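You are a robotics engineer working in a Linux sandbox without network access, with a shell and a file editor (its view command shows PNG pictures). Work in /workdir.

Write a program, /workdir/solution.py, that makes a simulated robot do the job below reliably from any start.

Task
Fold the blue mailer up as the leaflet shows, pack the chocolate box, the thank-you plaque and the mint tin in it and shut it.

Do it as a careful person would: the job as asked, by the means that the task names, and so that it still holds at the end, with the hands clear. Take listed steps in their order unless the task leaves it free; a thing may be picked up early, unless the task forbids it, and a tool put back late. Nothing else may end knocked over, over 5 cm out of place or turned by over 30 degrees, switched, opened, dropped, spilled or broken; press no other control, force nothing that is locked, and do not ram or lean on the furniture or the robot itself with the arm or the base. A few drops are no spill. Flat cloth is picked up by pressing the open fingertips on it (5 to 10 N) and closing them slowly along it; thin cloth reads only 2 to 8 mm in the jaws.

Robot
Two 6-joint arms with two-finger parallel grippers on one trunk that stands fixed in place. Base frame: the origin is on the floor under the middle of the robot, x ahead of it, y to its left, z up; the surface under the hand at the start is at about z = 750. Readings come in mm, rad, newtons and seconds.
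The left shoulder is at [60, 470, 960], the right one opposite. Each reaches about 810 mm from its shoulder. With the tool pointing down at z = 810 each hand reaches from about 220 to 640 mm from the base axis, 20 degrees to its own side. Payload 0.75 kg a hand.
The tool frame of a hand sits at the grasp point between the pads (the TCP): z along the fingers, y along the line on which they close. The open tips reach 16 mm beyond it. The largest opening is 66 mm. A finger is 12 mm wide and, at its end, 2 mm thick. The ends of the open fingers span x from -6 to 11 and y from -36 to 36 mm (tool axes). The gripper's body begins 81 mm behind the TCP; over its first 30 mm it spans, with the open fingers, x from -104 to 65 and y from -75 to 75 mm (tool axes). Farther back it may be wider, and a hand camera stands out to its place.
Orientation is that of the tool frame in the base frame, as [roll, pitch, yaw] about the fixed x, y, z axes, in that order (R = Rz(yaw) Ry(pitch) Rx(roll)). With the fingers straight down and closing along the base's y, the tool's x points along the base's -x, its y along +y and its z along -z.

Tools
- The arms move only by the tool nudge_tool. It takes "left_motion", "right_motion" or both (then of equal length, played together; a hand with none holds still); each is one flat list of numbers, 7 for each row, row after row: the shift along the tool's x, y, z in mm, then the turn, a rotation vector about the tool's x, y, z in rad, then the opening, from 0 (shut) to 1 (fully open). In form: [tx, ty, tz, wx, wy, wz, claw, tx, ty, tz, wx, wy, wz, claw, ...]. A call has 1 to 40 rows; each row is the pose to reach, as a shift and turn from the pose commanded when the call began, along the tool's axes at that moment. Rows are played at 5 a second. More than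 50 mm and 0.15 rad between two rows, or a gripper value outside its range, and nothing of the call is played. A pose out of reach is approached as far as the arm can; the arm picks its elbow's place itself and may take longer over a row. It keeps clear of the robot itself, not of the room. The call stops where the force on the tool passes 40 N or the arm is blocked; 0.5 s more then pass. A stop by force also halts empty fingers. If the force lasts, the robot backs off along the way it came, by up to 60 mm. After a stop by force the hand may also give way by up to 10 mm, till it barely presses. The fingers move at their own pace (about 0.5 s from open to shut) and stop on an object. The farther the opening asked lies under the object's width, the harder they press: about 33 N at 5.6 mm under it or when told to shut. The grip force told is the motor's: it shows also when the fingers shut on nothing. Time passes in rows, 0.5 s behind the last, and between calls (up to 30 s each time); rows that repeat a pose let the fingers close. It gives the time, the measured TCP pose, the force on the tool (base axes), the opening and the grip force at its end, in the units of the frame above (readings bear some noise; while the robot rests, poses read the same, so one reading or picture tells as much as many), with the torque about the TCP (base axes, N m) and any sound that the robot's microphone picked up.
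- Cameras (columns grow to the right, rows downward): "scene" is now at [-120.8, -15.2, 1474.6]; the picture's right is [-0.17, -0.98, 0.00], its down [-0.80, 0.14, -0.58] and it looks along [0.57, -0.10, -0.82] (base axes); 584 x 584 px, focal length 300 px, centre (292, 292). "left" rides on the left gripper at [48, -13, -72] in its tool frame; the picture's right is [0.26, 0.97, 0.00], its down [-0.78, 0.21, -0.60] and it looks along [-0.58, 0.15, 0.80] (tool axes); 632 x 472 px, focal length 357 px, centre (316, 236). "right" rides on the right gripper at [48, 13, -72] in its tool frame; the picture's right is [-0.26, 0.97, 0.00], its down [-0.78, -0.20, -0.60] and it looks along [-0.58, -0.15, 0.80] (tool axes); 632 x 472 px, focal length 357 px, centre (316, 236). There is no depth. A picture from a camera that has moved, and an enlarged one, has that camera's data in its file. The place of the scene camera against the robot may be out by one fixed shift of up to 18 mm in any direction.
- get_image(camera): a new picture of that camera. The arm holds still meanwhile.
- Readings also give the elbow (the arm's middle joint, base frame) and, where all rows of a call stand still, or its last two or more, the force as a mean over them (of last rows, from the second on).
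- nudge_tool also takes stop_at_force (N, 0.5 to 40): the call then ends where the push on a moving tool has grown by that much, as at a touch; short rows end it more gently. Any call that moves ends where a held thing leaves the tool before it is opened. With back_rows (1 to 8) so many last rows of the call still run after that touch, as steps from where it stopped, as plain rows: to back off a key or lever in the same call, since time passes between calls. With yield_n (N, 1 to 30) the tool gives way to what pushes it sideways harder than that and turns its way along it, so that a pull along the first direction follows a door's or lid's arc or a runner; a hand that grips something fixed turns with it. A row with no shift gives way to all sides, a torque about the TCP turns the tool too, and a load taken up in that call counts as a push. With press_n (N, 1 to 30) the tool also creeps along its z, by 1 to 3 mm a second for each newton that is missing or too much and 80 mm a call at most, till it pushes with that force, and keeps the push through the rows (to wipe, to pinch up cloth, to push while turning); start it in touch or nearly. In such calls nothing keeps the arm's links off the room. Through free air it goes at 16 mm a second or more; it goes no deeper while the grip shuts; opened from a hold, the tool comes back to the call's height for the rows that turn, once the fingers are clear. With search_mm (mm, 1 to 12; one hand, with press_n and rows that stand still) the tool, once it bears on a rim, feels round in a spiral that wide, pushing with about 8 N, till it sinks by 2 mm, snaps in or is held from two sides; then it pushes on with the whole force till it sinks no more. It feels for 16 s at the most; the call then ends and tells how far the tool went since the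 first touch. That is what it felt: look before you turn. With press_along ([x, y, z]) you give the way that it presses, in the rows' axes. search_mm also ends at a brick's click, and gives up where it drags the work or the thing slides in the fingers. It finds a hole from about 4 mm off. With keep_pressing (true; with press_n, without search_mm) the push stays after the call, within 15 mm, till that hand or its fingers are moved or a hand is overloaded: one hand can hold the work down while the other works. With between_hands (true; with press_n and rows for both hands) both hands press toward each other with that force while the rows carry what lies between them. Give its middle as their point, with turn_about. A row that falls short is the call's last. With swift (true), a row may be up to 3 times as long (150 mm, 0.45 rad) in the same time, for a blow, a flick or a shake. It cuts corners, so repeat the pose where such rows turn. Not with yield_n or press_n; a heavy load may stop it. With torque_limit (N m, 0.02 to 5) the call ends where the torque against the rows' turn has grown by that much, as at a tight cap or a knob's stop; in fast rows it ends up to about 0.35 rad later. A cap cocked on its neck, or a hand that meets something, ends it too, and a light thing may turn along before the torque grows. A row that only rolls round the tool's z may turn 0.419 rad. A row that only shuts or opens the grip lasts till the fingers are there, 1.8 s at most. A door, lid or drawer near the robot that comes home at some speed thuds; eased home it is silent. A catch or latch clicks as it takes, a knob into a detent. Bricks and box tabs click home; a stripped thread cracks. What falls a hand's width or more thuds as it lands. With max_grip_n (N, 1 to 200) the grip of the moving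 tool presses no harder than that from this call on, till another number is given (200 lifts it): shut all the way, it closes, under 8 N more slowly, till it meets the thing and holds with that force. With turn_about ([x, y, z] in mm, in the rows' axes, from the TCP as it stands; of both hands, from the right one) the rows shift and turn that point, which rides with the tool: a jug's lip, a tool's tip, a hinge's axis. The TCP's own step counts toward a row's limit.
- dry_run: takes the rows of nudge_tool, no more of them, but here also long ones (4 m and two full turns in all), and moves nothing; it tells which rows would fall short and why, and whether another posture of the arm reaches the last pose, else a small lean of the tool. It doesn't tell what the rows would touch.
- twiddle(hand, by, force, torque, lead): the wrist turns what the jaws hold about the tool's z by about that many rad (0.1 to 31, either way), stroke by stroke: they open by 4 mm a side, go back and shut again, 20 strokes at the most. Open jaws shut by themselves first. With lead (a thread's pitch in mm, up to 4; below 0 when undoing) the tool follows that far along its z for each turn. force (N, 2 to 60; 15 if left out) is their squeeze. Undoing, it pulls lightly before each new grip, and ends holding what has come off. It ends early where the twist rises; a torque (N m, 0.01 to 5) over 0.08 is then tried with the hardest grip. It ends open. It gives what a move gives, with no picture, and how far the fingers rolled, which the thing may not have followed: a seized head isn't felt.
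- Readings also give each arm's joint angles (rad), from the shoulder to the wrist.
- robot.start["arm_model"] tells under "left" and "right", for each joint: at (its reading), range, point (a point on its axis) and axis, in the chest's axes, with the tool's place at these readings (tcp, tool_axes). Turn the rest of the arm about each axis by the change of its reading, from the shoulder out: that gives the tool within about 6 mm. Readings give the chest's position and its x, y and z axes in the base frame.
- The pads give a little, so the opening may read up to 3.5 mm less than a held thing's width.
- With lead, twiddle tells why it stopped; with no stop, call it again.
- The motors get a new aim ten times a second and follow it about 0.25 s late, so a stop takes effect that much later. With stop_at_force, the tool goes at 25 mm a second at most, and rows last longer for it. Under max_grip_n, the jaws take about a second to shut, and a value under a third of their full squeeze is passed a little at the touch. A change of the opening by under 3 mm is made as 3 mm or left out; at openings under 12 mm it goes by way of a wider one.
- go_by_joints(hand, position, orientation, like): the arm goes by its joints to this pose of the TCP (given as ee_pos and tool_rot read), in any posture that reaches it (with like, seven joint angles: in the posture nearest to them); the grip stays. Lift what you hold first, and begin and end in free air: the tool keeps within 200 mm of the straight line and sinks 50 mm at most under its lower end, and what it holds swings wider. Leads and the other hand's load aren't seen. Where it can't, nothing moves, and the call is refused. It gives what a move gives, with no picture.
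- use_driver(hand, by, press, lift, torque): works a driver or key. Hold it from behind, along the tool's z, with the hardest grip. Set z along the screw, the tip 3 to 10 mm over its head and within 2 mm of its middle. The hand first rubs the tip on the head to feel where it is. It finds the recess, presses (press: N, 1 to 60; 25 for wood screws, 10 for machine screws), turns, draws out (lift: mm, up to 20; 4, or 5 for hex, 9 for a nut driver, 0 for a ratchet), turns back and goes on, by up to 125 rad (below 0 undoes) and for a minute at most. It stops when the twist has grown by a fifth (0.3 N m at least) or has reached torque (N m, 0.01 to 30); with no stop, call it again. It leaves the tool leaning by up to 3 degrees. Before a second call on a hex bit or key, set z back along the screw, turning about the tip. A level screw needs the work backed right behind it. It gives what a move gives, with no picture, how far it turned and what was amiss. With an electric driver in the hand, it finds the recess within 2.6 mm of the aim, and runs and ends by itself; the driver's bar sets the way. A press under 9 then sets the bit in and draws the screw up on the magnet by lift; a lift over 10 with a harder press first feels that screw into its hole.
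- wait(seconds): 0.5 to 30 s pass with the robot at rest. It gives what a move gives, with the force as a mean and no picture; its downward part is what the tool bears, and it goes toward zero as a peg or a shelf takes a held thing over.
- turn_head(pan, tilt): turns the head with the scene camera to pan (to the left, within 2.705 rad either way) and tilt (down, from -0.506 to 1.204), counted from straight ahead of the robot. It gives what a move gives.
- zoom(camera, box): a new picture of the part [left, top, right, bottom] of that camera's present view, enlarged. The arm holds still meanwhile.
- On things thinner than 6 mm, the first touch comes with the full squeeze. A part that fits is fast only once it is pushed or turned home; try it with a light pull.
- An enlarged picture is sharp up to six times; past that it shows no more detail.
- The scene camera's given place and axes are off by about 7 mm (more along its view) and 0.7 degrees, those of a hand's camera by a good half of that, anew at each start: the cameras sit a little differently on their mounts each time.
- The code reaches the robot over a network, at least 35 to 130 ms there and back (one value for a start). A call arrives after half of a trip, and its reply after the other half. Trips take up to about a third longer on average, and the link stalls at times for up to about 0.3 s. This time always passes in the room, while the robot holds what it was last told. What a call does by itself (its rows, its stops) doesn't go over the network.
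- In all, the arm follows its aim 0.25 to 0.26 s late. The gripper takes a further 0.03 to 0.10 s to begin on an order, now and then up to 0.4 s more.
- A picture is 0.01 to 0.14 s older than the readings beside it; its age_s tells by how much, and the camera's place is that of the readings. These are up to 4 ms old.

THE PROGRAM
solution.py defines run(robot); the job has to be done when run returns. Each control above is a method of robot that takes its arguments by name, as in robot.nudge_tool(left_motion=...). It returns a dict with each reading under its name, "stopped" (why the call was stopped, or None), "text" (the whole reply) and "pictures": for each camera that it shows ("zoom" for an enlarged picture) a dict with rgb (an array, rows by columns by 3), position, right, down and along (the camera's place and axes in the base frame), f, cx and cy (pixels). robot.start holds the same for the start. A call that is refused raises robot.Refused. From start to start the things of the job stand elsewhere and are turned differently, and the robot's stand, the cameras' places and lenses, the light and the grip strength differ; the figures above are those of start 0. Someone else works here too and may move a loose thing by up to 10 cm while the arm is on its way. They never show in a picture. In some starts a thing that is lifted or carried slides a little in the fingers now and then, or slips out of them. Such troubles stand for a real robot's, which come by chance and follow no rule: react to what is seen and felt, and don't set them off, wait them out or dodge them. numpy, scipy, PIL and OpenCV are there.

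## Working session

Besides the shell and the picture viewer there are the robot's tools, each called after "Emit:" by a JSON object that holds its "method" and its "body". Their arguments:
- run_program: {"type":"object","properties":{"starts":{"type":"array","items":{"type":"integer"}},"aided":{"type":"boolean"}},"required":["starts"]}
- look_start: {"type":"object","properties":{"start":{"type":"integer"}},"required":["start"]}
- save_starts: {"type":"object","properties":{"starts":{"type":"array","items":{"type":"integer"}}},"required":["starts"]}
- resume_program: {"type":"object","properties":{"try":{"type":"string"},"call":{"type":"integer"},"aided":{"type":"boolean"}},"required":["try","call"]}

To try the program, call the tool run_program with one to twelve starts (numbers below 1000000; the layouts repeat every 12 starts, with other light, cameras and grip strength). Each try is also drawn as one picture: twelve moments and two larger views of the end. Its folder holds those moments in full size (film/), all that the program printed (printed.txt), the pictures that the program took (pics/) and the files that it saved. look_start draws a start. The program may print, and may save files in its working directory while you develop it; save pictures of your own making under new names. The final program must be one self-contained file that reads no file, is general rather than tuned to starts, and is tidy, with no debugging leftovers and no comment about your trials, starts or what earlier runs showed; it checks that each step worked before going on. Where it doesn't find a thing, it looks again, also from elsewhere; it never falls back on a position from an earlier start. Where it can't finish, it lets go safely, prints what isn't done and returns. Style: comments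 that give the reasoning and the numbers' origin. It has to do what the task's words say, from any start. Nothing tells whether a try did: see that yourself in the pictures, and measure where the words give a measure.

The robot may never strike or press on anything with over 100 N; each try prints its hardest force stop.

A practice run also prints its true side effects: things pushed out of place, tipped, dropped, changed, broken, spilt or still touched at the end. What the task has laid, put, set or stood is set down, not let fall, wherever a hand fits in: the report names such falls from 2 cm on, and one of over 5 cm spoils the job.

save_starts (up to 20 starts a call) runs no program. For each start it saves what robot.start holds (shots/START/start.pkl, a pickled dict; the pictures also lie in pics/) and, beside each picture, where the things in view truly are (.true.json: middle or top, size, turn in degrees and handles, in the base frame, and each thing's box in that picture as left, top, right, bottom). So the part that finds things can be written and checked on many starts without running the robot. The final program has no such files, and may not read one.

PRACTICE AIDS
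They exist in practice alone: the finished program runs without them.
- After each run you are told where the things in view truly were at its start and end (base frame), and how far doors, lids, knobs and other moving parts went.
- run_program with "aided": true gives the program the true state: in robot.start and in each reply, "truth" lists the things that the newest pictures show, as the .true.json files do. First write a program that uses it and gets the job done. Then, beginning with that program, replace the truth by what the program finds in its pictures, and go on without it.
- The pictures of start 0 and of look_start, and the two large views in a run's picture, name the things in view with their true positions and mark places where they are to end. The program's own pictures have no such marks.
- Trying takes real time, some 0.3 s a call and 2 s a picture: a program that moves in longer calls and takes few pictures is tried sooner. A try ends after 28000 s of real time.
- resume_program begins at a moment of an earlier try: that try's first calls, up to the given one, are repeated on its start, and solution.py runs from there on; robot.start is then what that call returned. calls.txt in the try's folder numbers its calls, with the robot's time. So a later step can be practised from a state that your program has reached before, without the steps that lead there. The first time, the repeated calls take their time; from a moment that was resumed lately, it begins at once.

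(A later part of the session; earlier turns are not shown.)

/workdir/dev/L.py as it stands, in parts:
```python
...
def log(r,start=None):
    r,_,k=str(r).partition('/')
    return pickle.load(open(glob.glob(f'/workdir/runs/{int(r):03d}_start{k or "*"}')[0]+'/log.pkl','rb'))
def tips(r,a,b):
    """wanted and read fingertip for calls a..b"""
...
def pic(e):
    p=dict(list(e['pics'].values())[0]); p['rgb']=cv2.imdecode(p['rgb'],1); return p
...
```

Emit:
{"method": "run_program", "body": {"starts": [1,4,6,8], "aided": true}}

```text
start 1: the program ran to its end; ended at 1172 s after 542 calls; force stops 0; side effects: none; picture: runs/075_start1/film.png
truly, at the start (base frame, mm): blue mailer middle [282.0, 7.0, 751.0], turned -85.0 degrees; chocolate box middle [434.0, 357.0, 758.0], turned -63.0 degrees; blue mailer inside top [286.0, 7.0, 753.0], turned -85.0 degrees; thank-you plaque middle [306.0, -408.0, 758.0], turned -112.0 degrees; mint tin middle [441.0, -239.0, 758.0], turned -85.0 degrees; blue mailer left back ear middle [364.0, 135.0, 751.0], turned to 0.0 degrees (shut 90.0, open 0.0); blue mailer back wall middle [376.0, 15.0, 751.0], turned to -0.0 degrees (shut 90.0, open 0.0); blue mailer left outer wall middle [270.0, 143.0, 751.0], turned to -0.0 degrees (shut 90.0, open 0.0); blue mailer left lid wing middle [457.0, 138.0, 751.0], turned to 0.0 degrees (shut 90.0, open 0.0); blue mailer left wall top middle [267.0, 183.0, 751.0], turned to 0.0 degrees (shut 90.0, open 0.0); blue mailer lid middle [468.0, 23.0, 751.0], turned to -0.0 degrees (shut 90.0, open 0.0); blue mailer left inner wall middle [263.0, 223.0, 751.0], turned to 0.0 degrees (shut 90.0, open 0.0); blue mailer front wall middle [189.0, -1.0, 751.0], turned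 to -0.0 degrees (shut 90.0, open 0.0); blue mailer right back ear middle [385.0, -105.0, 751.0], turned to 0.0 degrees (shut 90.0, open 0.0); blue mailer right outer wall middle [294.0, -128.0, 751.0], turned to -0.0 degrees (shut 90.0, open 0.0); blue mailer right wall top middle [297.0, -169.0, 751.0], turned to 0.0 degrees (shut 90.0, open 0.0)
truly, at the end (base frame, mm): blue mailer middle [397.0, 3.0, 751.0], turned -82.0 degrees; blue mailer left wall top middle [384.0, 97.0, 827.0], turned to 88.5 degrees (shut 90.0, open 0.0); blue mailer right wall top middle [410.0, -91.0, 827.0], turned to 89.4 degrees (shut 90.0, open 0.0); blue mailer right front ear middle [378.0, -96.0, 788.0], turned to 89.5 degrees (shut 90.0, open 0.0); blue mailer left outer wall middle [383.0, 101.0, 789.0], turned to 89.6 degrees (shut 90.0, open 0.0); blue mailer left front ear middle [352.0, 93.0, 788.0], turned to 89.5 degrees (shut 90.0, open 0.0); blue mailer left inner wall middle [384.0, 94.0, 790.0], turned to 90.9 degrees (shut 90.0, open 0.0); blue mailer right outer wall middle [410.0, -95.0, 789.0], turned to 89.6 degrees (shut 90.0, open 0.0); blue mailer left lid wing middle [387.0, 85.0, 797.0], turned to 98.7 degrees (shut 90.0, open 0.0); blue mailer right inner wall middle [409.0, -88.0, 790.0], turned to 90.1 degrees (shut 90.0, open 0.0); blue mailer right lid wing middle [410.0, -79.0, 797.0], turned to 98.7 degrees (shut 90.0, open 0.0)
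truly, parts that move: blue mailer left back ear turns from 90 (shut) to 0 (open) degrees: 0 at the start, -78.4 to 172 on the way, 89.5 at the end; blue mailer back wall turns from 90 (shut) to 0 (open) degrees: -0 at the start, -0.1 to 161.4 on the way, 91 at the end; blue mailer left outer wall turns from 90 (shut) to 0 (open) degrees: -0 at the start, -0 to 90.1 on the way, 89.6 at the end; blue mailer left lid wing turns from 90 (shut) to 0 (open) degrees: 0 at the start, 0 to 172 on the way, 98.7 at the end; blue mailer left wall top turns from 90 (shut) to 0 (open) degrees: 0 at the start, -1.6 to 99.1 on the way, 88.5 at the end; blue mailer lid turns from 90 (shut) to 0 (open) degrees: -0 at the start, -77.9 to 91.4 on the way, 91.4 at the end; blue mailer left inner wall turns from 90 (shut) to 0 (open) degrees: 0 at the start, -0.3 to 109.5 on the way, 90.9 at the end; blue mailer front wall turns from 90 (shut) to 0 (open) degrees: -0 at the start, -0 to 156 on the way, 89.3 at the end
542 DONE

start 4: the program ran to its end; ended at 576 s after 322 calls; force stops 0; side effects: none; picture: runs/075_start4/film.png
truly, at the start (base frame, mm): blue mailer middle [285.0, -3.0, 751.0], turned -96.0 degrees; chocolate box middle [355.0, 380.0, 758.0], turned -74.0 degrees; blue mailer inside top [289.0, -4.0, 753.0], turned -96.0 degrees; thank-you plaque middle [409.0, -255.0, 758.0], turned -53.0 degrees; mint tin middle [530.0, -236.0, 758.0], turned -52.0 degrees; blue mailer left outer wall middle [299.0, 132.0, 751.0], turned to -0.0 degrees (shut 90.0, open 0.0); blue mailer left wall top middle [303.0, 173.0, 751.0], turned to 0.0 degrees (shut 90.0, open 0.0); blue mailer left back ear middle [389.0, 107.0, 751.0], turned to 0.0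 degrees (shut 90.0, open 0.0); blue mailer right back ear middle [364.0, -133.0, 751.0], turned to 0.0 degrees (shut 90.0, open 0.0); blue mailer left inner wall middle [307.0, 213.0, 751.0], turned to 0.0 degrees (shut 90.0, open 0.0); blue mailer right lid wing middle [458.0, -137.0, 751.0], turned to 0.0 degrees (shut 90.0, open 0.0); blue mailer left front ear middle [205.0, 126.0, 751.0], turned to -0.0 degrees (shut 90.0, open 0.0); blue mailer right wall top middle [266.0, -179.0, 751.0], turned to 0.0 degrees (shut 90.0, open 0.0); blue mailer right outer wall middle [271.0, -139.0, 751.0], turned to -0.0 degrees (shut 90.0, open 0.0); blue mailer right inner wall middle [262.0, -219.0, 751.0], turned to 0.0 degrees (shut 90.0, open 0.0); blue mailer back wall middle [378.0, -13.0, 751.0], turned to -0.0 degrees (shut 90.0, open 0.0)
truly, at the end (base frame, mm): blue mailer middle [396.0, -11.0, 767.0], turned -87.0 degrees; chocolate box middle [358.0, 480.0, 758.0], turned -90.0 degrees; blue mailer inside top [400.0, -11.0, 767.0], turned -87.0 degrees; thank-you plaque middle [409.0, -474.0, 758.0], turned -90.0 degrees; mint tin middle [519.0, -476.0, 758.0], turned -90.0 degrees; blue mailer right inner wall middle [408.0, -228.0, 767.0], turned to -0.0 degrees (shut 90.0, open 0.0); blue mailer left inner wall middle [385.0, 205.0, 767.0], turned to -0.0 degrees (shut 90.0, open 0.0); blue mailer right wall top middle [406.0, -188.0, 767.0], turned to 0.3 degrees (shut 90.0, open 0.0); blue mailer right front ear middle [314.0, -136.0, 792.0], turned to 0.2 degrees (shut 90.0, open 0.0); blue mailer right outer wall middle [403.0, -147.0, 767.0], turned to 0.0 degrees (shut 90.0, open 0.0); blue mailer left front ear middle [301.0, 104.0, 792.0], turned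 to 0.1 degrees (shut 90.0, open 0.0); blue mailer left outer wall middle [389.0, 124.0, 767.0], turned to 0.0 degrees (shut 90.0, open 0.0); blue mailer right back ear middle [493.0, -127.0, 752.0], turned to 0.2 degrees (shut 90.0, open 0.0); mailer leaflet middle [713.0, 364.0, 883.0], turned -89.0 degrees; blue mailer left back ear middle [480.0, 113.0, 752.0], turned to 0.2 degrees (shut 90.0, open 0.0)
truly, parts that move: blue mailer left outer wall turns from 90 (shut) to 0 (open) degrees: -0 at the start, -0 to 0.5 on the way, 0 at the end; blue mailer left wall top turns from 90 (shut) to 0 (open) degrees: 0 at the start, 0 to 0.3 on the way, 0.2 at the end; blue mailer left back ear turns from 90 (shut) to 0 (open) degrees: 0 at the start, -0.1 to 0.2 on the way, 0.2 at the end; blue mailer right back ear turns from 90 (shut) to 0 (open) degrees: 0 at the start, -0.2 to 0.2 on the way, 0.2 at the end; blue mailer left inner wall turns from 90 (shut) to 0 (open) degrees: 0 at the start, 0 to 0 on the way, -0 at the end; blue mailer right lid wing turns from 90 (shut) to 0 (open) degrees: 0 at the start, 0 to 64.6 on the way, 39.6 at the end; blue mailer left front ear turns from 90 (shut) to 0 (open) degrees: -0 at the start, -0 to 0.1 on the way, 0.1 at the end; blue mailer right wall top turns from 90 (shut) to 0 (open) degrees: 0 at the start, 0 to 0.4 on the way, 0.3 at the end
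move the mint tin out of the way: stopped in row 5 (right hand): the held thing left the tool; the commanded pose is now the measured one
stand up the back wall: the mailer cannot be made out
stand up the back wall: the mailer cannot be made out
stand up the back wall: the mailer cannot be made out
stand up the back wall: the mailer cannot be made out
stand up the back wall: the mailer cannot be made out
stand up the back wall: the mailer cannot be made out
stand up the back wall: the mailer cannot be made out
322 NOT DONE: stand up the back wall

start 6: the program ran to its end; ended at 1150 s after 562 calls; force stops 1, the hardest at 40 N; side effects: none; picture: runs/075_start6/film.png
truly, at the start (base frame, mm): blue mailer middle [312.0, -76.0, 751.0], turned -124.0 degrees; chocolate box middle [328.0, 365.0, 758.0], turned -64.0 degrees; blue mailer inside top [315.0, -78.0, 753.0], turned -124.0 degrees; thank-you plaque middle [291.0, -387.0, 758.0], turned -89.0 degrees; mint tin middle [378.0, -366.0, 758.0], turned -100.0 degrees; blue mailer left outer wall middle [389.0, 36.0, 751.0], turned to -0.0 degrees (shut 90.0, open 0.0); blue mailer right lid wing middle [401.0, -276.0, 751.0], turned to 0.0 degrees (shut 90.0, open 0.0); blue mailer left front ear middle [303.0, 75.0, 751.0], turned to -0.0 degrees (shut 90.0, open 0.0); blue mailer left wall top middle [412.0, 70.0, 751.0], turned to 0.0 degrees (shut 90.0, open 0.0); blue mailer right back ear middle [321.0, -228.0, 751.0], turned to 0.0 degrees (shut 90.0, open 0.0); blue mailer left inner wall middle [434.0, 103.0, 751.0], turned to 0.0 degrees (shut 90.0, open 0.0); blue mailer left back ear middle [456.0, -29.0, 751.0], turned to 0.0 degrees (shut 90.0, open 0.0); blue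 mailer front wall middle [234.0, -23.0, 751.0], turned to -0.0 degrees (shut 90.0, open 0.0); blue mailer right inner wall middle [190.0, -255.0, 751.0], turned to 0.0 degrees (shut 90.0, open 0.0); blue mailer right outer wall middle [235.0, -188.0, 751.0], turned to -0.0 degrees (shut 90.0, open 0.0); blue mailer back wall middle [390.0, -129.0, 751.0], turned to -0.0 degrees (shut 90.0, open 0.0)
truly, at the end (base frame, mm): blue mailer middle [388.0, 4.0, 751.0], turned -81.0 degrees; blue mailer left wall top middle [373.0, 98.0, 827.0], turned to 88.2 degrees (shut 90.0, open 0.0); blue mailer right wall top middle [403.0, -90.0, 827.0], turned to 88.7 degrees (shut 90.0, open 0.0); blue mailer left outer wall middle [373.0, 101.0, 789.0], turned to 89.6 degrees (shut 90.0, open 0.0); blue mailer right front ear middle [372.0, -95.0, 788.0], turned to 89.5 degrees (shut 90.0, open 0.0); blue mailer left front ear middle [342.0, 93.0, 788.0], turned to 89.5 degrees (shut 90.0, open 0.0); blue mailer left inner wall middle [374.0, 94.0, 790.0], turned to 91.2 degrees (shut 90.0, open 0.0); blue mailer left lid wing middle [377.0, 86.0, 797.0], turned to 98.5 degrees (shut 90.0, open 0.0); blue mailer right outer wall middle [404.0, -94.0, 789.0], turned to 89.6 degrees (shut 90.0, open 0.0); blue mailer right inner wall middle [402.0, -87.0, 790.0], turned to 90.8 degrees (shut 90.0, open 0.0); blue mailer right lid wing middle [403.0, -78.0, 797.0], turned to 98.5 degrees (shut 90.0, open 0.0)
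truly, parts that move: blue mailer left outer wall turns from 90 (shut) to 0 (open) degrees: -0 at the start, -0 to 90 on the way, 89.6 at the end; blue mailer right lid wing turns from 90 (shut) to 0 (open) degrees: 0 at the start, -2.1 to 172 on the way, 98.5 at the end; blue mailer left front ear turns from 90 (shut) to 0 (open) degrees: -0 at the start, -61.6 to 172 on the way, 89.5 at the end; blue mailer left wall top turns from 90 (shut) to 0 (open) degrees: 0 at the start, -1.6 to 99 on the way, 88.2 at the end; blue mailer right back ear turns from 90 (shut) to 0 (open) degrees: 0 at the start, -78.8 to 172 on the way, 89.5 at the end; blue mailer left inner wall turns from 90 (shut) to 0 (open) degrees: 0 at the start, -0.1 to 109.8 on the way, 91.2 at the end; blue mailer left back ear turns from 90 (shut) to 0 (open) degrees: 0 at the start, -78.8 to 172 on the way, 89.5 at the end; blue mailer front wall turns from 90 (shut) to 0 (open) degrees: -0 at the start, -0 to 156.1 on the way, 89.3 at the end
lift the right wing: stopped in row 4 (right hand): the force on the tool passed its limit at 40 N (the readings are from after the stop); the commanded pose is now the measured one
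562 DONE

start 8: the program ran to its end; ended at 1186 s after 581 calls; force stops 0; side effects: none; picture: runs/075_start8/film.png
truly, at the start (base frame, mm): blue mailer middle [343.0, -31.0, 751.0], turned -57.0 degrees; chocolate box middle [323.0, 376.0, 758.0], turned -72.0 degrees; blue mailer inside top [346.0, -29.0, 753.0], turned -57.0 degrees; thank-you plaque middle [319.0, -282.0, 758.0], turned -71.0 degrees; mint tin middle [459.0, -374.0, 758.0], turned -100.0 degrees; blue mailer right front ear middle [330.0, -182.0, 751.0], turned to -0.0 degrees (shut 90.0, open 0.0); blue mailer right wall top middle [439.0, -180.0, 751.0], turned to 0.0 degrees (shut 90.0, open 0.0); blue mailer right outer wall middle [417.0, -145.0, 751.0], turned to -0.0 degrees (shut 90.0, open 0.0); blue mailer left outer wall middle [269.0, 83.0, 751.0], turned to -0.0 degrees (shut 90.0, open 0.0); blue mailer right inner wall middle [461.0, -214.0, 751.0], turned to 0.0 degrees (shut 90.0, open 0.0); blue mailer left wall top middle [247.0, 118.0, 751.0], turned to 0.0 degrees (shut 90.0, open 0.0); blue mailer left front ear middle [200.0, 20.0, 751.0], turned to -0.0 degrees (shut 90.0, open 0.0); blue mailer left back ear middle [356.0, 120.0, 751.0], turned to 0.0 degrees (shut 90.0, open 0.0); blue mailer left inner wall middle [225.0, 151.0, 751.0], turned to 0.0 degrees (shut 90.0, open 0.0); blue mailer front wall middle [264.0, -82.0, 751.0], turned to -0.0 degrees (shut 90.0, open 0.0); blue mailer back wall middle [422.0, 20.0, 751.0], turned to -0.0 degrees (shut 90.0, open 0.0)
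truly, at the end (base frame, mm): blue mailer middle [396.0, 0.0, 751.0], turned -82.0 degrees; blue mailer left wall top middle [383.0, 94.0, 827.0], turned to 89.4 degrees (shut 90.0, open 0.0); blue mailer right wall top middle [410.0, -94.0, 827.0], turned to 88.8 degrees (shut 90.0, open 0.0); blue mailer right front ear middle [378.0, -99.0, 788.0], turned to 89.5 degrees (shut 90.0, open 0.0); blue mailer left outer wall middle [382.0, 97.0, 789.0], turned to 89.6 degrees (shut 90.0, open 0.0); blue mailer left front ear middle [352.0, 90.0, 788.0], turned to 89.5 degrees (shut 90.0, open 0.0); blue mailer right outer wall middle [410.0, -98.0, 789.0], turned to 89.6 degrees (shut 90.0, open 0.0); blue mailer left inner wall middle [383.0, 90.0, 790.0], turned to 90.0 degrees (shut 90.0, open 0.0); blue mailer left lid wing middle [387.0, 82.0, 797.0], turned to 99.2 degrees (shut 90.0, open 0.0); blue mailer right inner wall middle [409.0, -91.0, 790.0], turned to 90.6 degrees (shut 90.0, open 0.0); blue mailer right lid wing middle [410.0, -82.0, 797.0], turned to 98.7 degrees (shut 90.0, open 0.0)
truly, parts that move: blue mailer right front ear turns from 90 (shut) to 0 (open) degrees: -0 at the start, -60.4 to 172 on the way, 89.5 at the end; blue mailer right wall top turns from 90 (shut) to 0 (open) degrees: 0 at the start, -1.3 to 97 on the way, 88.8 at the end; blue mailer right outer wall turns from 90 (shut) to 0 (open) degrees: -0 at the start, -0 to 90.1 on the way, 89.6 at the end; blue mailer left outer wall turns from 90 (shut) to 0 (open) degrees: -0 at the start, -0 to 90.4 on the way, 89.6 at the end; blue mailer right inner wall turns from 90 (shut) to 0 (open) degrees: 0 at the start, -0.1 to 108.6 on the way, 90.6 at the end; blue mailer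 left wall top turns from 90 (shut) to 0 (open) degrees: 0 at the start, -1.7 to 99.3 on the way, 89.4 at the end; blue mailer left front ear turns from 90 (shut) to 0 (open) degrees: -0 at the start, -60.4 to 172 on the way, 89.5 at the end; blue mailer left back ear turns from 90 (shut) to 0 (open) degrees: 0 at the start, -78.8 to 172 on the way, 89.5 at the end
move the chocolate box out of the way: stopped in row 1 (left hand): the held thing left the tool; the commanded pose is now the measured one
581 DONE
```

```bash
cd /workdir && cut -c1-170 runs/075_start4/dev.txt | grep -v "err \[[^]]*\] $" | head -32; echo; sed -n '/LIFT THE/,/FRONT WALL/p' runs/075_start6/dev.txt | cut -c1-150; for s in 1 6 8; do echo == $s; grep -E "^[0-9]+ [A-Z]{3}" runs/075_start$s/dev.txt | sed 's/^[0-9]* //; s/ t=.*//' | uniq -c | awk '$1>1'; grep -E "side view|looks" runs/075_start$s/dev.txt | cut -c1-120 | tail -9; done; cat > /tmp/a.py <<'E'
exec(open('dev/L.py').read())
L=log('75/4')
def im(L,n): return pic([e for e in L if e.get('pics') and e['n']==n][0])['rgb'][...,::-1]
ns=[e['n'] for e in L if e.get('pics') and 120<e['n']<200]; print(ns)
E
python3 /tmp/a.py
```

```text
0 CALIBRATE t=0
8   at [285.8 -13.7  -6.4] err [  1.2 -10.4  -0.3] 4 looks
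8   cal {'scene': 0.99} [0. 0. 0. 0. 0. 0.] [0. 0. 0. 0. 0. 0.] [ -1.4 -12.1  -0.3]
57   cal {'scene': 0.92, 'left': 0.73, 'right': 0.74} [ 1.4 -0.2 -0.1 -4.5  0.3 -0.2] [-0.8 -0.2  0.2  2.6 -0.6  3.5] [ 1.2 -1.6  0.1]
57 FIND THE THINGS t=139
64 MOVE THE CHOCOLATE BOX OUT OF THE WAY t=146
83 MOVE THE THANK-YOU PLAQUE OUT OF THE WAY t=167
102 MOVE THE MINT TIN OUT OF THE WAY t=189
110     stopped in row 5 (right hand): the held thing left the tool; the comma
110   TROUBLE stopped in row 5 (right hand): the held thing left the tool; the commanded pose is now the [('clear', 1633), ('go', 773)]
119 MOVE THE MINT TIN OUT OF THE WAY t=211
138   find mint tin [ 518. -474.   90.] err [-3.5  3.5 -0.1]
138 LIFT THE RIGHT WING t=234
148   at [381.  -17.6  -3.4] err [-1.2 -0.2 -0.3] 2 looks
170   at [392.6 -16.9   0.4] err [-0.9 -0.   0.1] rw=4/4 
170 LIFT THE RIGHT WING t=295
185   at [392.  -15.3   1.2] err [-0.9  0.1  0.1] rw=35/34 
185 STAND UP THE BACK WALL t=322
223 SURVEY FAILED
223   TROUBLE the mailer cannot be made out [('survey', 1791), ('survey', 991)]
223 STAND UP THE BACK WALL t=407
239 SURVEY FAILED
239   TROUBLE the mailer cannot be made out [('fold_back_wall', 1365), ('bring_home', 1269)]
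255 SURVEY FAILED
255   TROUBLE the mailer cannot be made out [('survey', 1791), ('survey', 991)]
255 STAND UP THE BACK WALL t=461
271 SURVEY FAILED
271   TROUBLE the mailer cannot be made out [('fold_back_wall', 1365), ('bring_home', 1269)]
287 SURVEY FAILED
287   TROUBLE the mailer cannot be made out [('survey', 1791), ('survey', 991)]
287 STAND UP THE BACK WALL t=513
303 SURVEY FAILED

121 LIFT THE RIGHT WING t=208
122   at [314.  -76.5 -34.7] err [ 0.  -0.1  0. ] 
128     stopped in row 4 (right hand): the force on the tool passed its limit 
128   TROUBLE stopped in row 4 (right hand): the force on the tool passed its limit at 40 N (the reading [('lift_wing', 1342), ('bring_home', 1288)]
131   at [318.6 -73.1 -34.4] err [ 0.4 -0.   0. ] rw=8/0 
131 LIFT THE RIGHT WING t=229
132   at [318.5 -73.1 -34.4] err [0.3 0.  0. ] 
141   at [395.7 -11.8  -4.4] err [-0.8  0.3  0.2] 2 looks
149   at [394.8 -21.3   0.3] err [-0.5  0.2 -0. ] 
163   at [395.  -22.7   2.3] err [-0.7  0.4 -0.2] rw=2/2 
163 LIFT THE RIGHT WING t=285
164   at [394.9 -22.7   2.3] err [-0.8  0.4 -0.2] 
178   at [394.9 -21.5   3.8] err [-0.5  0.6  0.2] rw=35/33 
178 STAND UP THE BACK WALL t=312
179   at [394.9 -21.5   3.8] err [-0.5  0.6  0.2] 
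187   at [395.2 -21.2   0.9] err [-0.6  0.3  0.2] 
210   at [398.7 -15.3   4.5] err [-0.2 -0.2 -0. ] bw=87/89 lid=-47 lbe=-50/-45 rbe=-47/-45 
210 STAND UP THE FRONT WALL t=383
== 1
      2 ROLL IN THE LEFT SIDE
7   at [304.4 -22.5   4.9] err [ 22.7 -29.5  -0.1] 3 looks
129   at [387.7 -16.9   1.6] err [-1.4 -0.1 -0.3] 2 looks
358   side view lid=-45/-45 tf=-2/-0 liw=18 low=47 lw=0 rw=12
383   side view lid=-44/-44 tf=65/62 lw=0 rw=12
411   side view lid=-45/-46 tf=61/62 lw=99 rw=12
423   side view lid=-47/-46 tf=65/62 lw=99 rw=12
505   side view lid=-47/-47 tf=62/61 lw=99 rw=99
517   side view lid=12/11 tf=60/58 lw=99 rw=99
537   side view lid=89/11 tf=90/58 lw=99 rw=99
== 6
      3 LIFT THE RIGHT WING
8   at [344.5 -69.  -34.3] err [32.4  7.  -0.1] 4 looks
141   at [395.7 -11.8  -4.4] err [-0.8  0.3  0.2] 2 looks
379   side view lid=-48/-47 tf=1/-0 rw=17 liw=20 lfe=80 lbe=82 lw=0
403   side view lid=-47/-46 tf=64/62 rw=17 lw=-0
431   side view lid=-47/-48 tf=64/62 rw=17 lw=99
443   side view lid=-47/-48 tf=63/62 rw=17 lw=99
525   side view lid=-48/-47 tf=62/61 rw=99 lw=99
537   side view lid=12/11 tf=60/59 rw=99 lw=99
557   side view lid=88/11 tf=90/59 rw=98 lw=98
== 8
      2 MOVE THE CHOCOLATE BOX OUT OF THE WAY
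      2 LIFT THE RIGHT WING
8   at [351.9 -40.6  32.1] err [ 9.  -9.5 -0.7] 4 looks
148   at [385.9 -21.9   9.6] err [-0.3 -0.5  0.2] 2 looks
399   side view lid=-49/-47 tf=1/-0 liw=19 lw=0 lbe=82 low=46 rw=17 lfe=76
423   side view lid=-48/-46 tf=66/62 lw=-1 rw=17
451   side view lid=-48/-48 tf=61/62 lw=100 rw=17
463   side view lid=-51/-48 tf=66/62 lw=100 rw=17
544   side view lid=-48/-46 tf=66/60 lw=100 rw=99
556   side view lid=13/11 tf=63/59 lw=99 rw=99
576   side view lid=89/11 tf=90/59 lw=99 rw=99
[122, 133, 134, 135, 136, 137, 138, 139, 147, 148, 156, 170, 171, 185, 186]
```

```bash
cd /workdir && cat > /tmp/a.py <<'E'
exec(open('dev/L.py').read())
L=log('75/4')
def im(L,n): return pic([e for e in L if e.get('pics') and e['n']==n][0])['rgb'][...,::-1]
ns=[e['n'] for e in L if e.get('pics') and 186<e['n']<230]; print(ns)
cv2.imwrite('/tmp/m.png',np.hstack([im(L,186),im(L,ns[0]),im(L,ns[2])]))
tips('75/4',187,207); print(); tips('75/6',123,130)
for e in log('75/6'):
    if 'r' in e and 124<e['n']<130 and 'right_ee_pos' in e['r']: print(e['n'],e['kind'],e['r']['right_ee_pos'],e['r']['right_contact_force'],e['r']['right_joint angles'],e['r']['right_elbow'])
E
python3 /tmp/a.py
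```

```text
[208, 209, 210, 211, 213, 214, 216, 217, 219, 220, 222, 223, 224, 225, 226, 227, 229]
187 l [-43.  35.  45.] miss [ 3.2  0.7 -0.3] [ 0.3 -0.1 -0.1] F [0. 0. 0.] w 0 0.0
187 r [ 147. -224.   50.] miss [ 0.1  0.3 -1.2] [ 0.2 -0.4 -0.4] F [0. 0. 0.] w 66 66.0
188 r [ 150. -200.   50.] miss [ 2.2 -0.2  1.9] [-0.2 -0.7 -0.2] F [0. 0. 0.] w 66 66.0
189 r [ 149. -148.   10.] miss [ 5.1 -1.9  4. ] [-0.3 -0.9 -0.1] F [0. 0. 0.] w 66 66.0
190 l [-43.  35.  19.] miss [ 3.6  1.  -1. ] [ 0.6 -0.3 -0.2] F [0. 0. 0.] w 0 0.0
191 l [-43.  35.   3.] miss [0.3 2.  1.5] [-0.6  1.3  1.8] F [  0.   0. -11.] w 0 0.0
192 l [-43.  35.   3.] miss [0.5 1.8 1.5] [-0.9  1.4  2. ] F [  0.   0. -11.] w 0 0.0
192 r [ 149. -148.   10.] miss [ 6.  -1.2  3.7] [-0.3 -1.  -0.2] F [0. 0. 0.] w 66 66.0
194 l [-43.  35.   3.] miss [0.6 1.6 1.5] [-1.1  1.6  2.3] F [  0.   0. -14.] w 0 0.0
194 r [ 149. -148.   10.] miss [ 6.2 -1.1  3.5] [-0.3 -1.  -0.2] F [0. 0. 0.] w 66 66.0
195 r [ 33. -74.  95.] miss [-10.1   4.4  -3.7] [-1.2 -0.4  2.4] F [-2.  0. -1.] w 66 66.0
196 r [ 33. -74.  95.] miss [-11.6   4.1  -4. ] [-0.9 -0.3  2.6] F [-2.  0. -1.] w 0 0.0
197 r [  3. -74.  76.] miss [ -7.7  -4.3 -13.8] [-2.7 -0.6  1.9] F [-1.  0. -5.] w 0 0.0
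198 r [ -3. -74.  65.] miss [ -5.8  -8.1 -20.8] [-3.8 -0.4  1.8] F [ 0.  0. -9.] w 0 0.0
199 r [ -5. -74.  61.] miss [ -7.8  -9.7 -23.6] [-4.3 -0.4  2.1] F [  0.   0. -10.] w 0 0.0
200 r [ -5. -74.  57.] miss [ -9.2 -10.7 -23.9] [-4.6 -0.4  2.1] F [  0.   0. -11.] w 0 0.0
201 r [ -7. -74.  53.] miss [-10.9 -10.5 -25.6] [-4.9 -0.   2.2] F [  0.   0. -12.] w 0 0.0
202 r [ -8. -74.  50.] miss [ -9.5 -11.  -25. ] [-4.9 -0.3  2.1] F [  0.   0. -12.] w 0 0.0
203 r [ -9. -74.  47.] miss [-10.1 -11.4 -25.9] [-5.  -0.2  2.1] F [  0.   0. -12.] w 0 0.0
204 l [-43.  35.   3.] miss [2.2 1.3 1.6] [-1.6  1.8  2.6] F [  0.   0. -14.] w 0 0.0
204 r [ -9. -74.  47.] miss [-11.4 -11.7 -27.5] [-5.   0.   2.1] F [  0.   0. -12.] w 0 0.0
205 r [ 73. -74.  91.] miss [ 1.1 -1.  -0.4] [-0.2 -0.3 -0.3] F [0. 0. 0.] w 0 0.0
206 r [ 100. -230.  130.] miss [-0.6 -0.5  1.2] [ 0.  -0.1 -0.3] F [0. 0. 0.] w 66 66.0
207 l [-50. 120.  70.] miss [ 2.7 -3.2  5.2] [-0.3 -0.1 -0. ] F [0. 0. 0.] w 0 0.0

123 l [452. -26.  90.] miss [ 0.8  0.7 -8.1] [ 0.5  0.3 -0. ] F [0. 0. 0.] w 0 0.0
124 l [452. -26.  17.] miss [-0.5  2.  -5.9] [ 0.7  0.3 -0.2] F [0. 0. 0.] w 0 0.0
125 r [ 316. -224.   90.] miss [-3.5 -0.5 -1.6] [-0.1  0.4  0. ] F [0. 0. 0.] w 0 0.0
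126 r [ 316. -224.   17.] miss [-3.2 -0.2  0.3] [ 0.   0.3 -0.1] F [0. 0. 0.] w 0 0.0
127 l [452. -26.   3.] miss [0.5 1.9 0.6] [ 0.5  0.1 -0.1] F [ 0.  0. -4.] w 0 0.0
127 r [ 316. -224.    3.] miss [-3.4 -1.3  0.1] [-0.3  0.3  0.2] F [ 0.  0. -4.] w 0 0.0
128 l [478. 100.   3.] miss [ -23.6 -123.8    5.8] [ 0.  -0.3 -0.1] F [ 0.  0. -4.] w 0 0.0
128 r [ 478. -140.    3.] miss [-160.4  -81.     1. ] [-0.4  0.6  0.1] F [ 0.  0. -4.] w 0 0.5
129 l [452. -26.  90.] miss [-1.9 -1.  -1.7] [-0.7 -0.2  0.1] F [0. 0. 0.] w 0 0.0
129 r [ 318. -221.    4.] miss [-0.4 -0.3 -0.1] [-0.1 -0.1 -0. ] F [0. 0. 0.] w 0 0.5
130 r [ 316. -224.   90.] miss [-1.1 -0.8  5.5] [ 0.7 -0.7  0.6] F [0. 0. 0.] w 0 0.0
125 nudge_tool [311.8, -221.1, 856.1] [1.2, 0.9, 4.2] [0.766, 0.096, 0.0, 2.211, 0.044, 0.613, -0.173] [124.1, -408.8, 1252.9]
126 nudge_tool [312.0, -221.0, 784.6] [1.2, 1.2, 2.7] [0.766, 0.297, 0.0, 2.26, 0.07, 0.363, -0.202] [164.1, -370.1, 1230.1]
127 nudge_tool [311.8, -222.0, 770.3] [-8.8, -7.8, 30.9] [0.764, 0.34, 0.0, 2.264, 0.073, 0.321, -0.211] [173.0, -361.8, 1223.0]
128 nudge_tool [317.2, -218.1, 771.2] [6.0, 5.6, -0.2] [0.763, 0.351, 0.0, 2.236, 0.07, 0.34, -0.208] [175.1, -360.0, 1220.9]
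129 nudge_tool [316.8, -218.4, 771.1] [5.4, 4.4, 0.0] [0.763, 0.351, 0.0, 2.238, 0.07, 0.339, -0.208] [175.1, -360.0, 1220.9]
```

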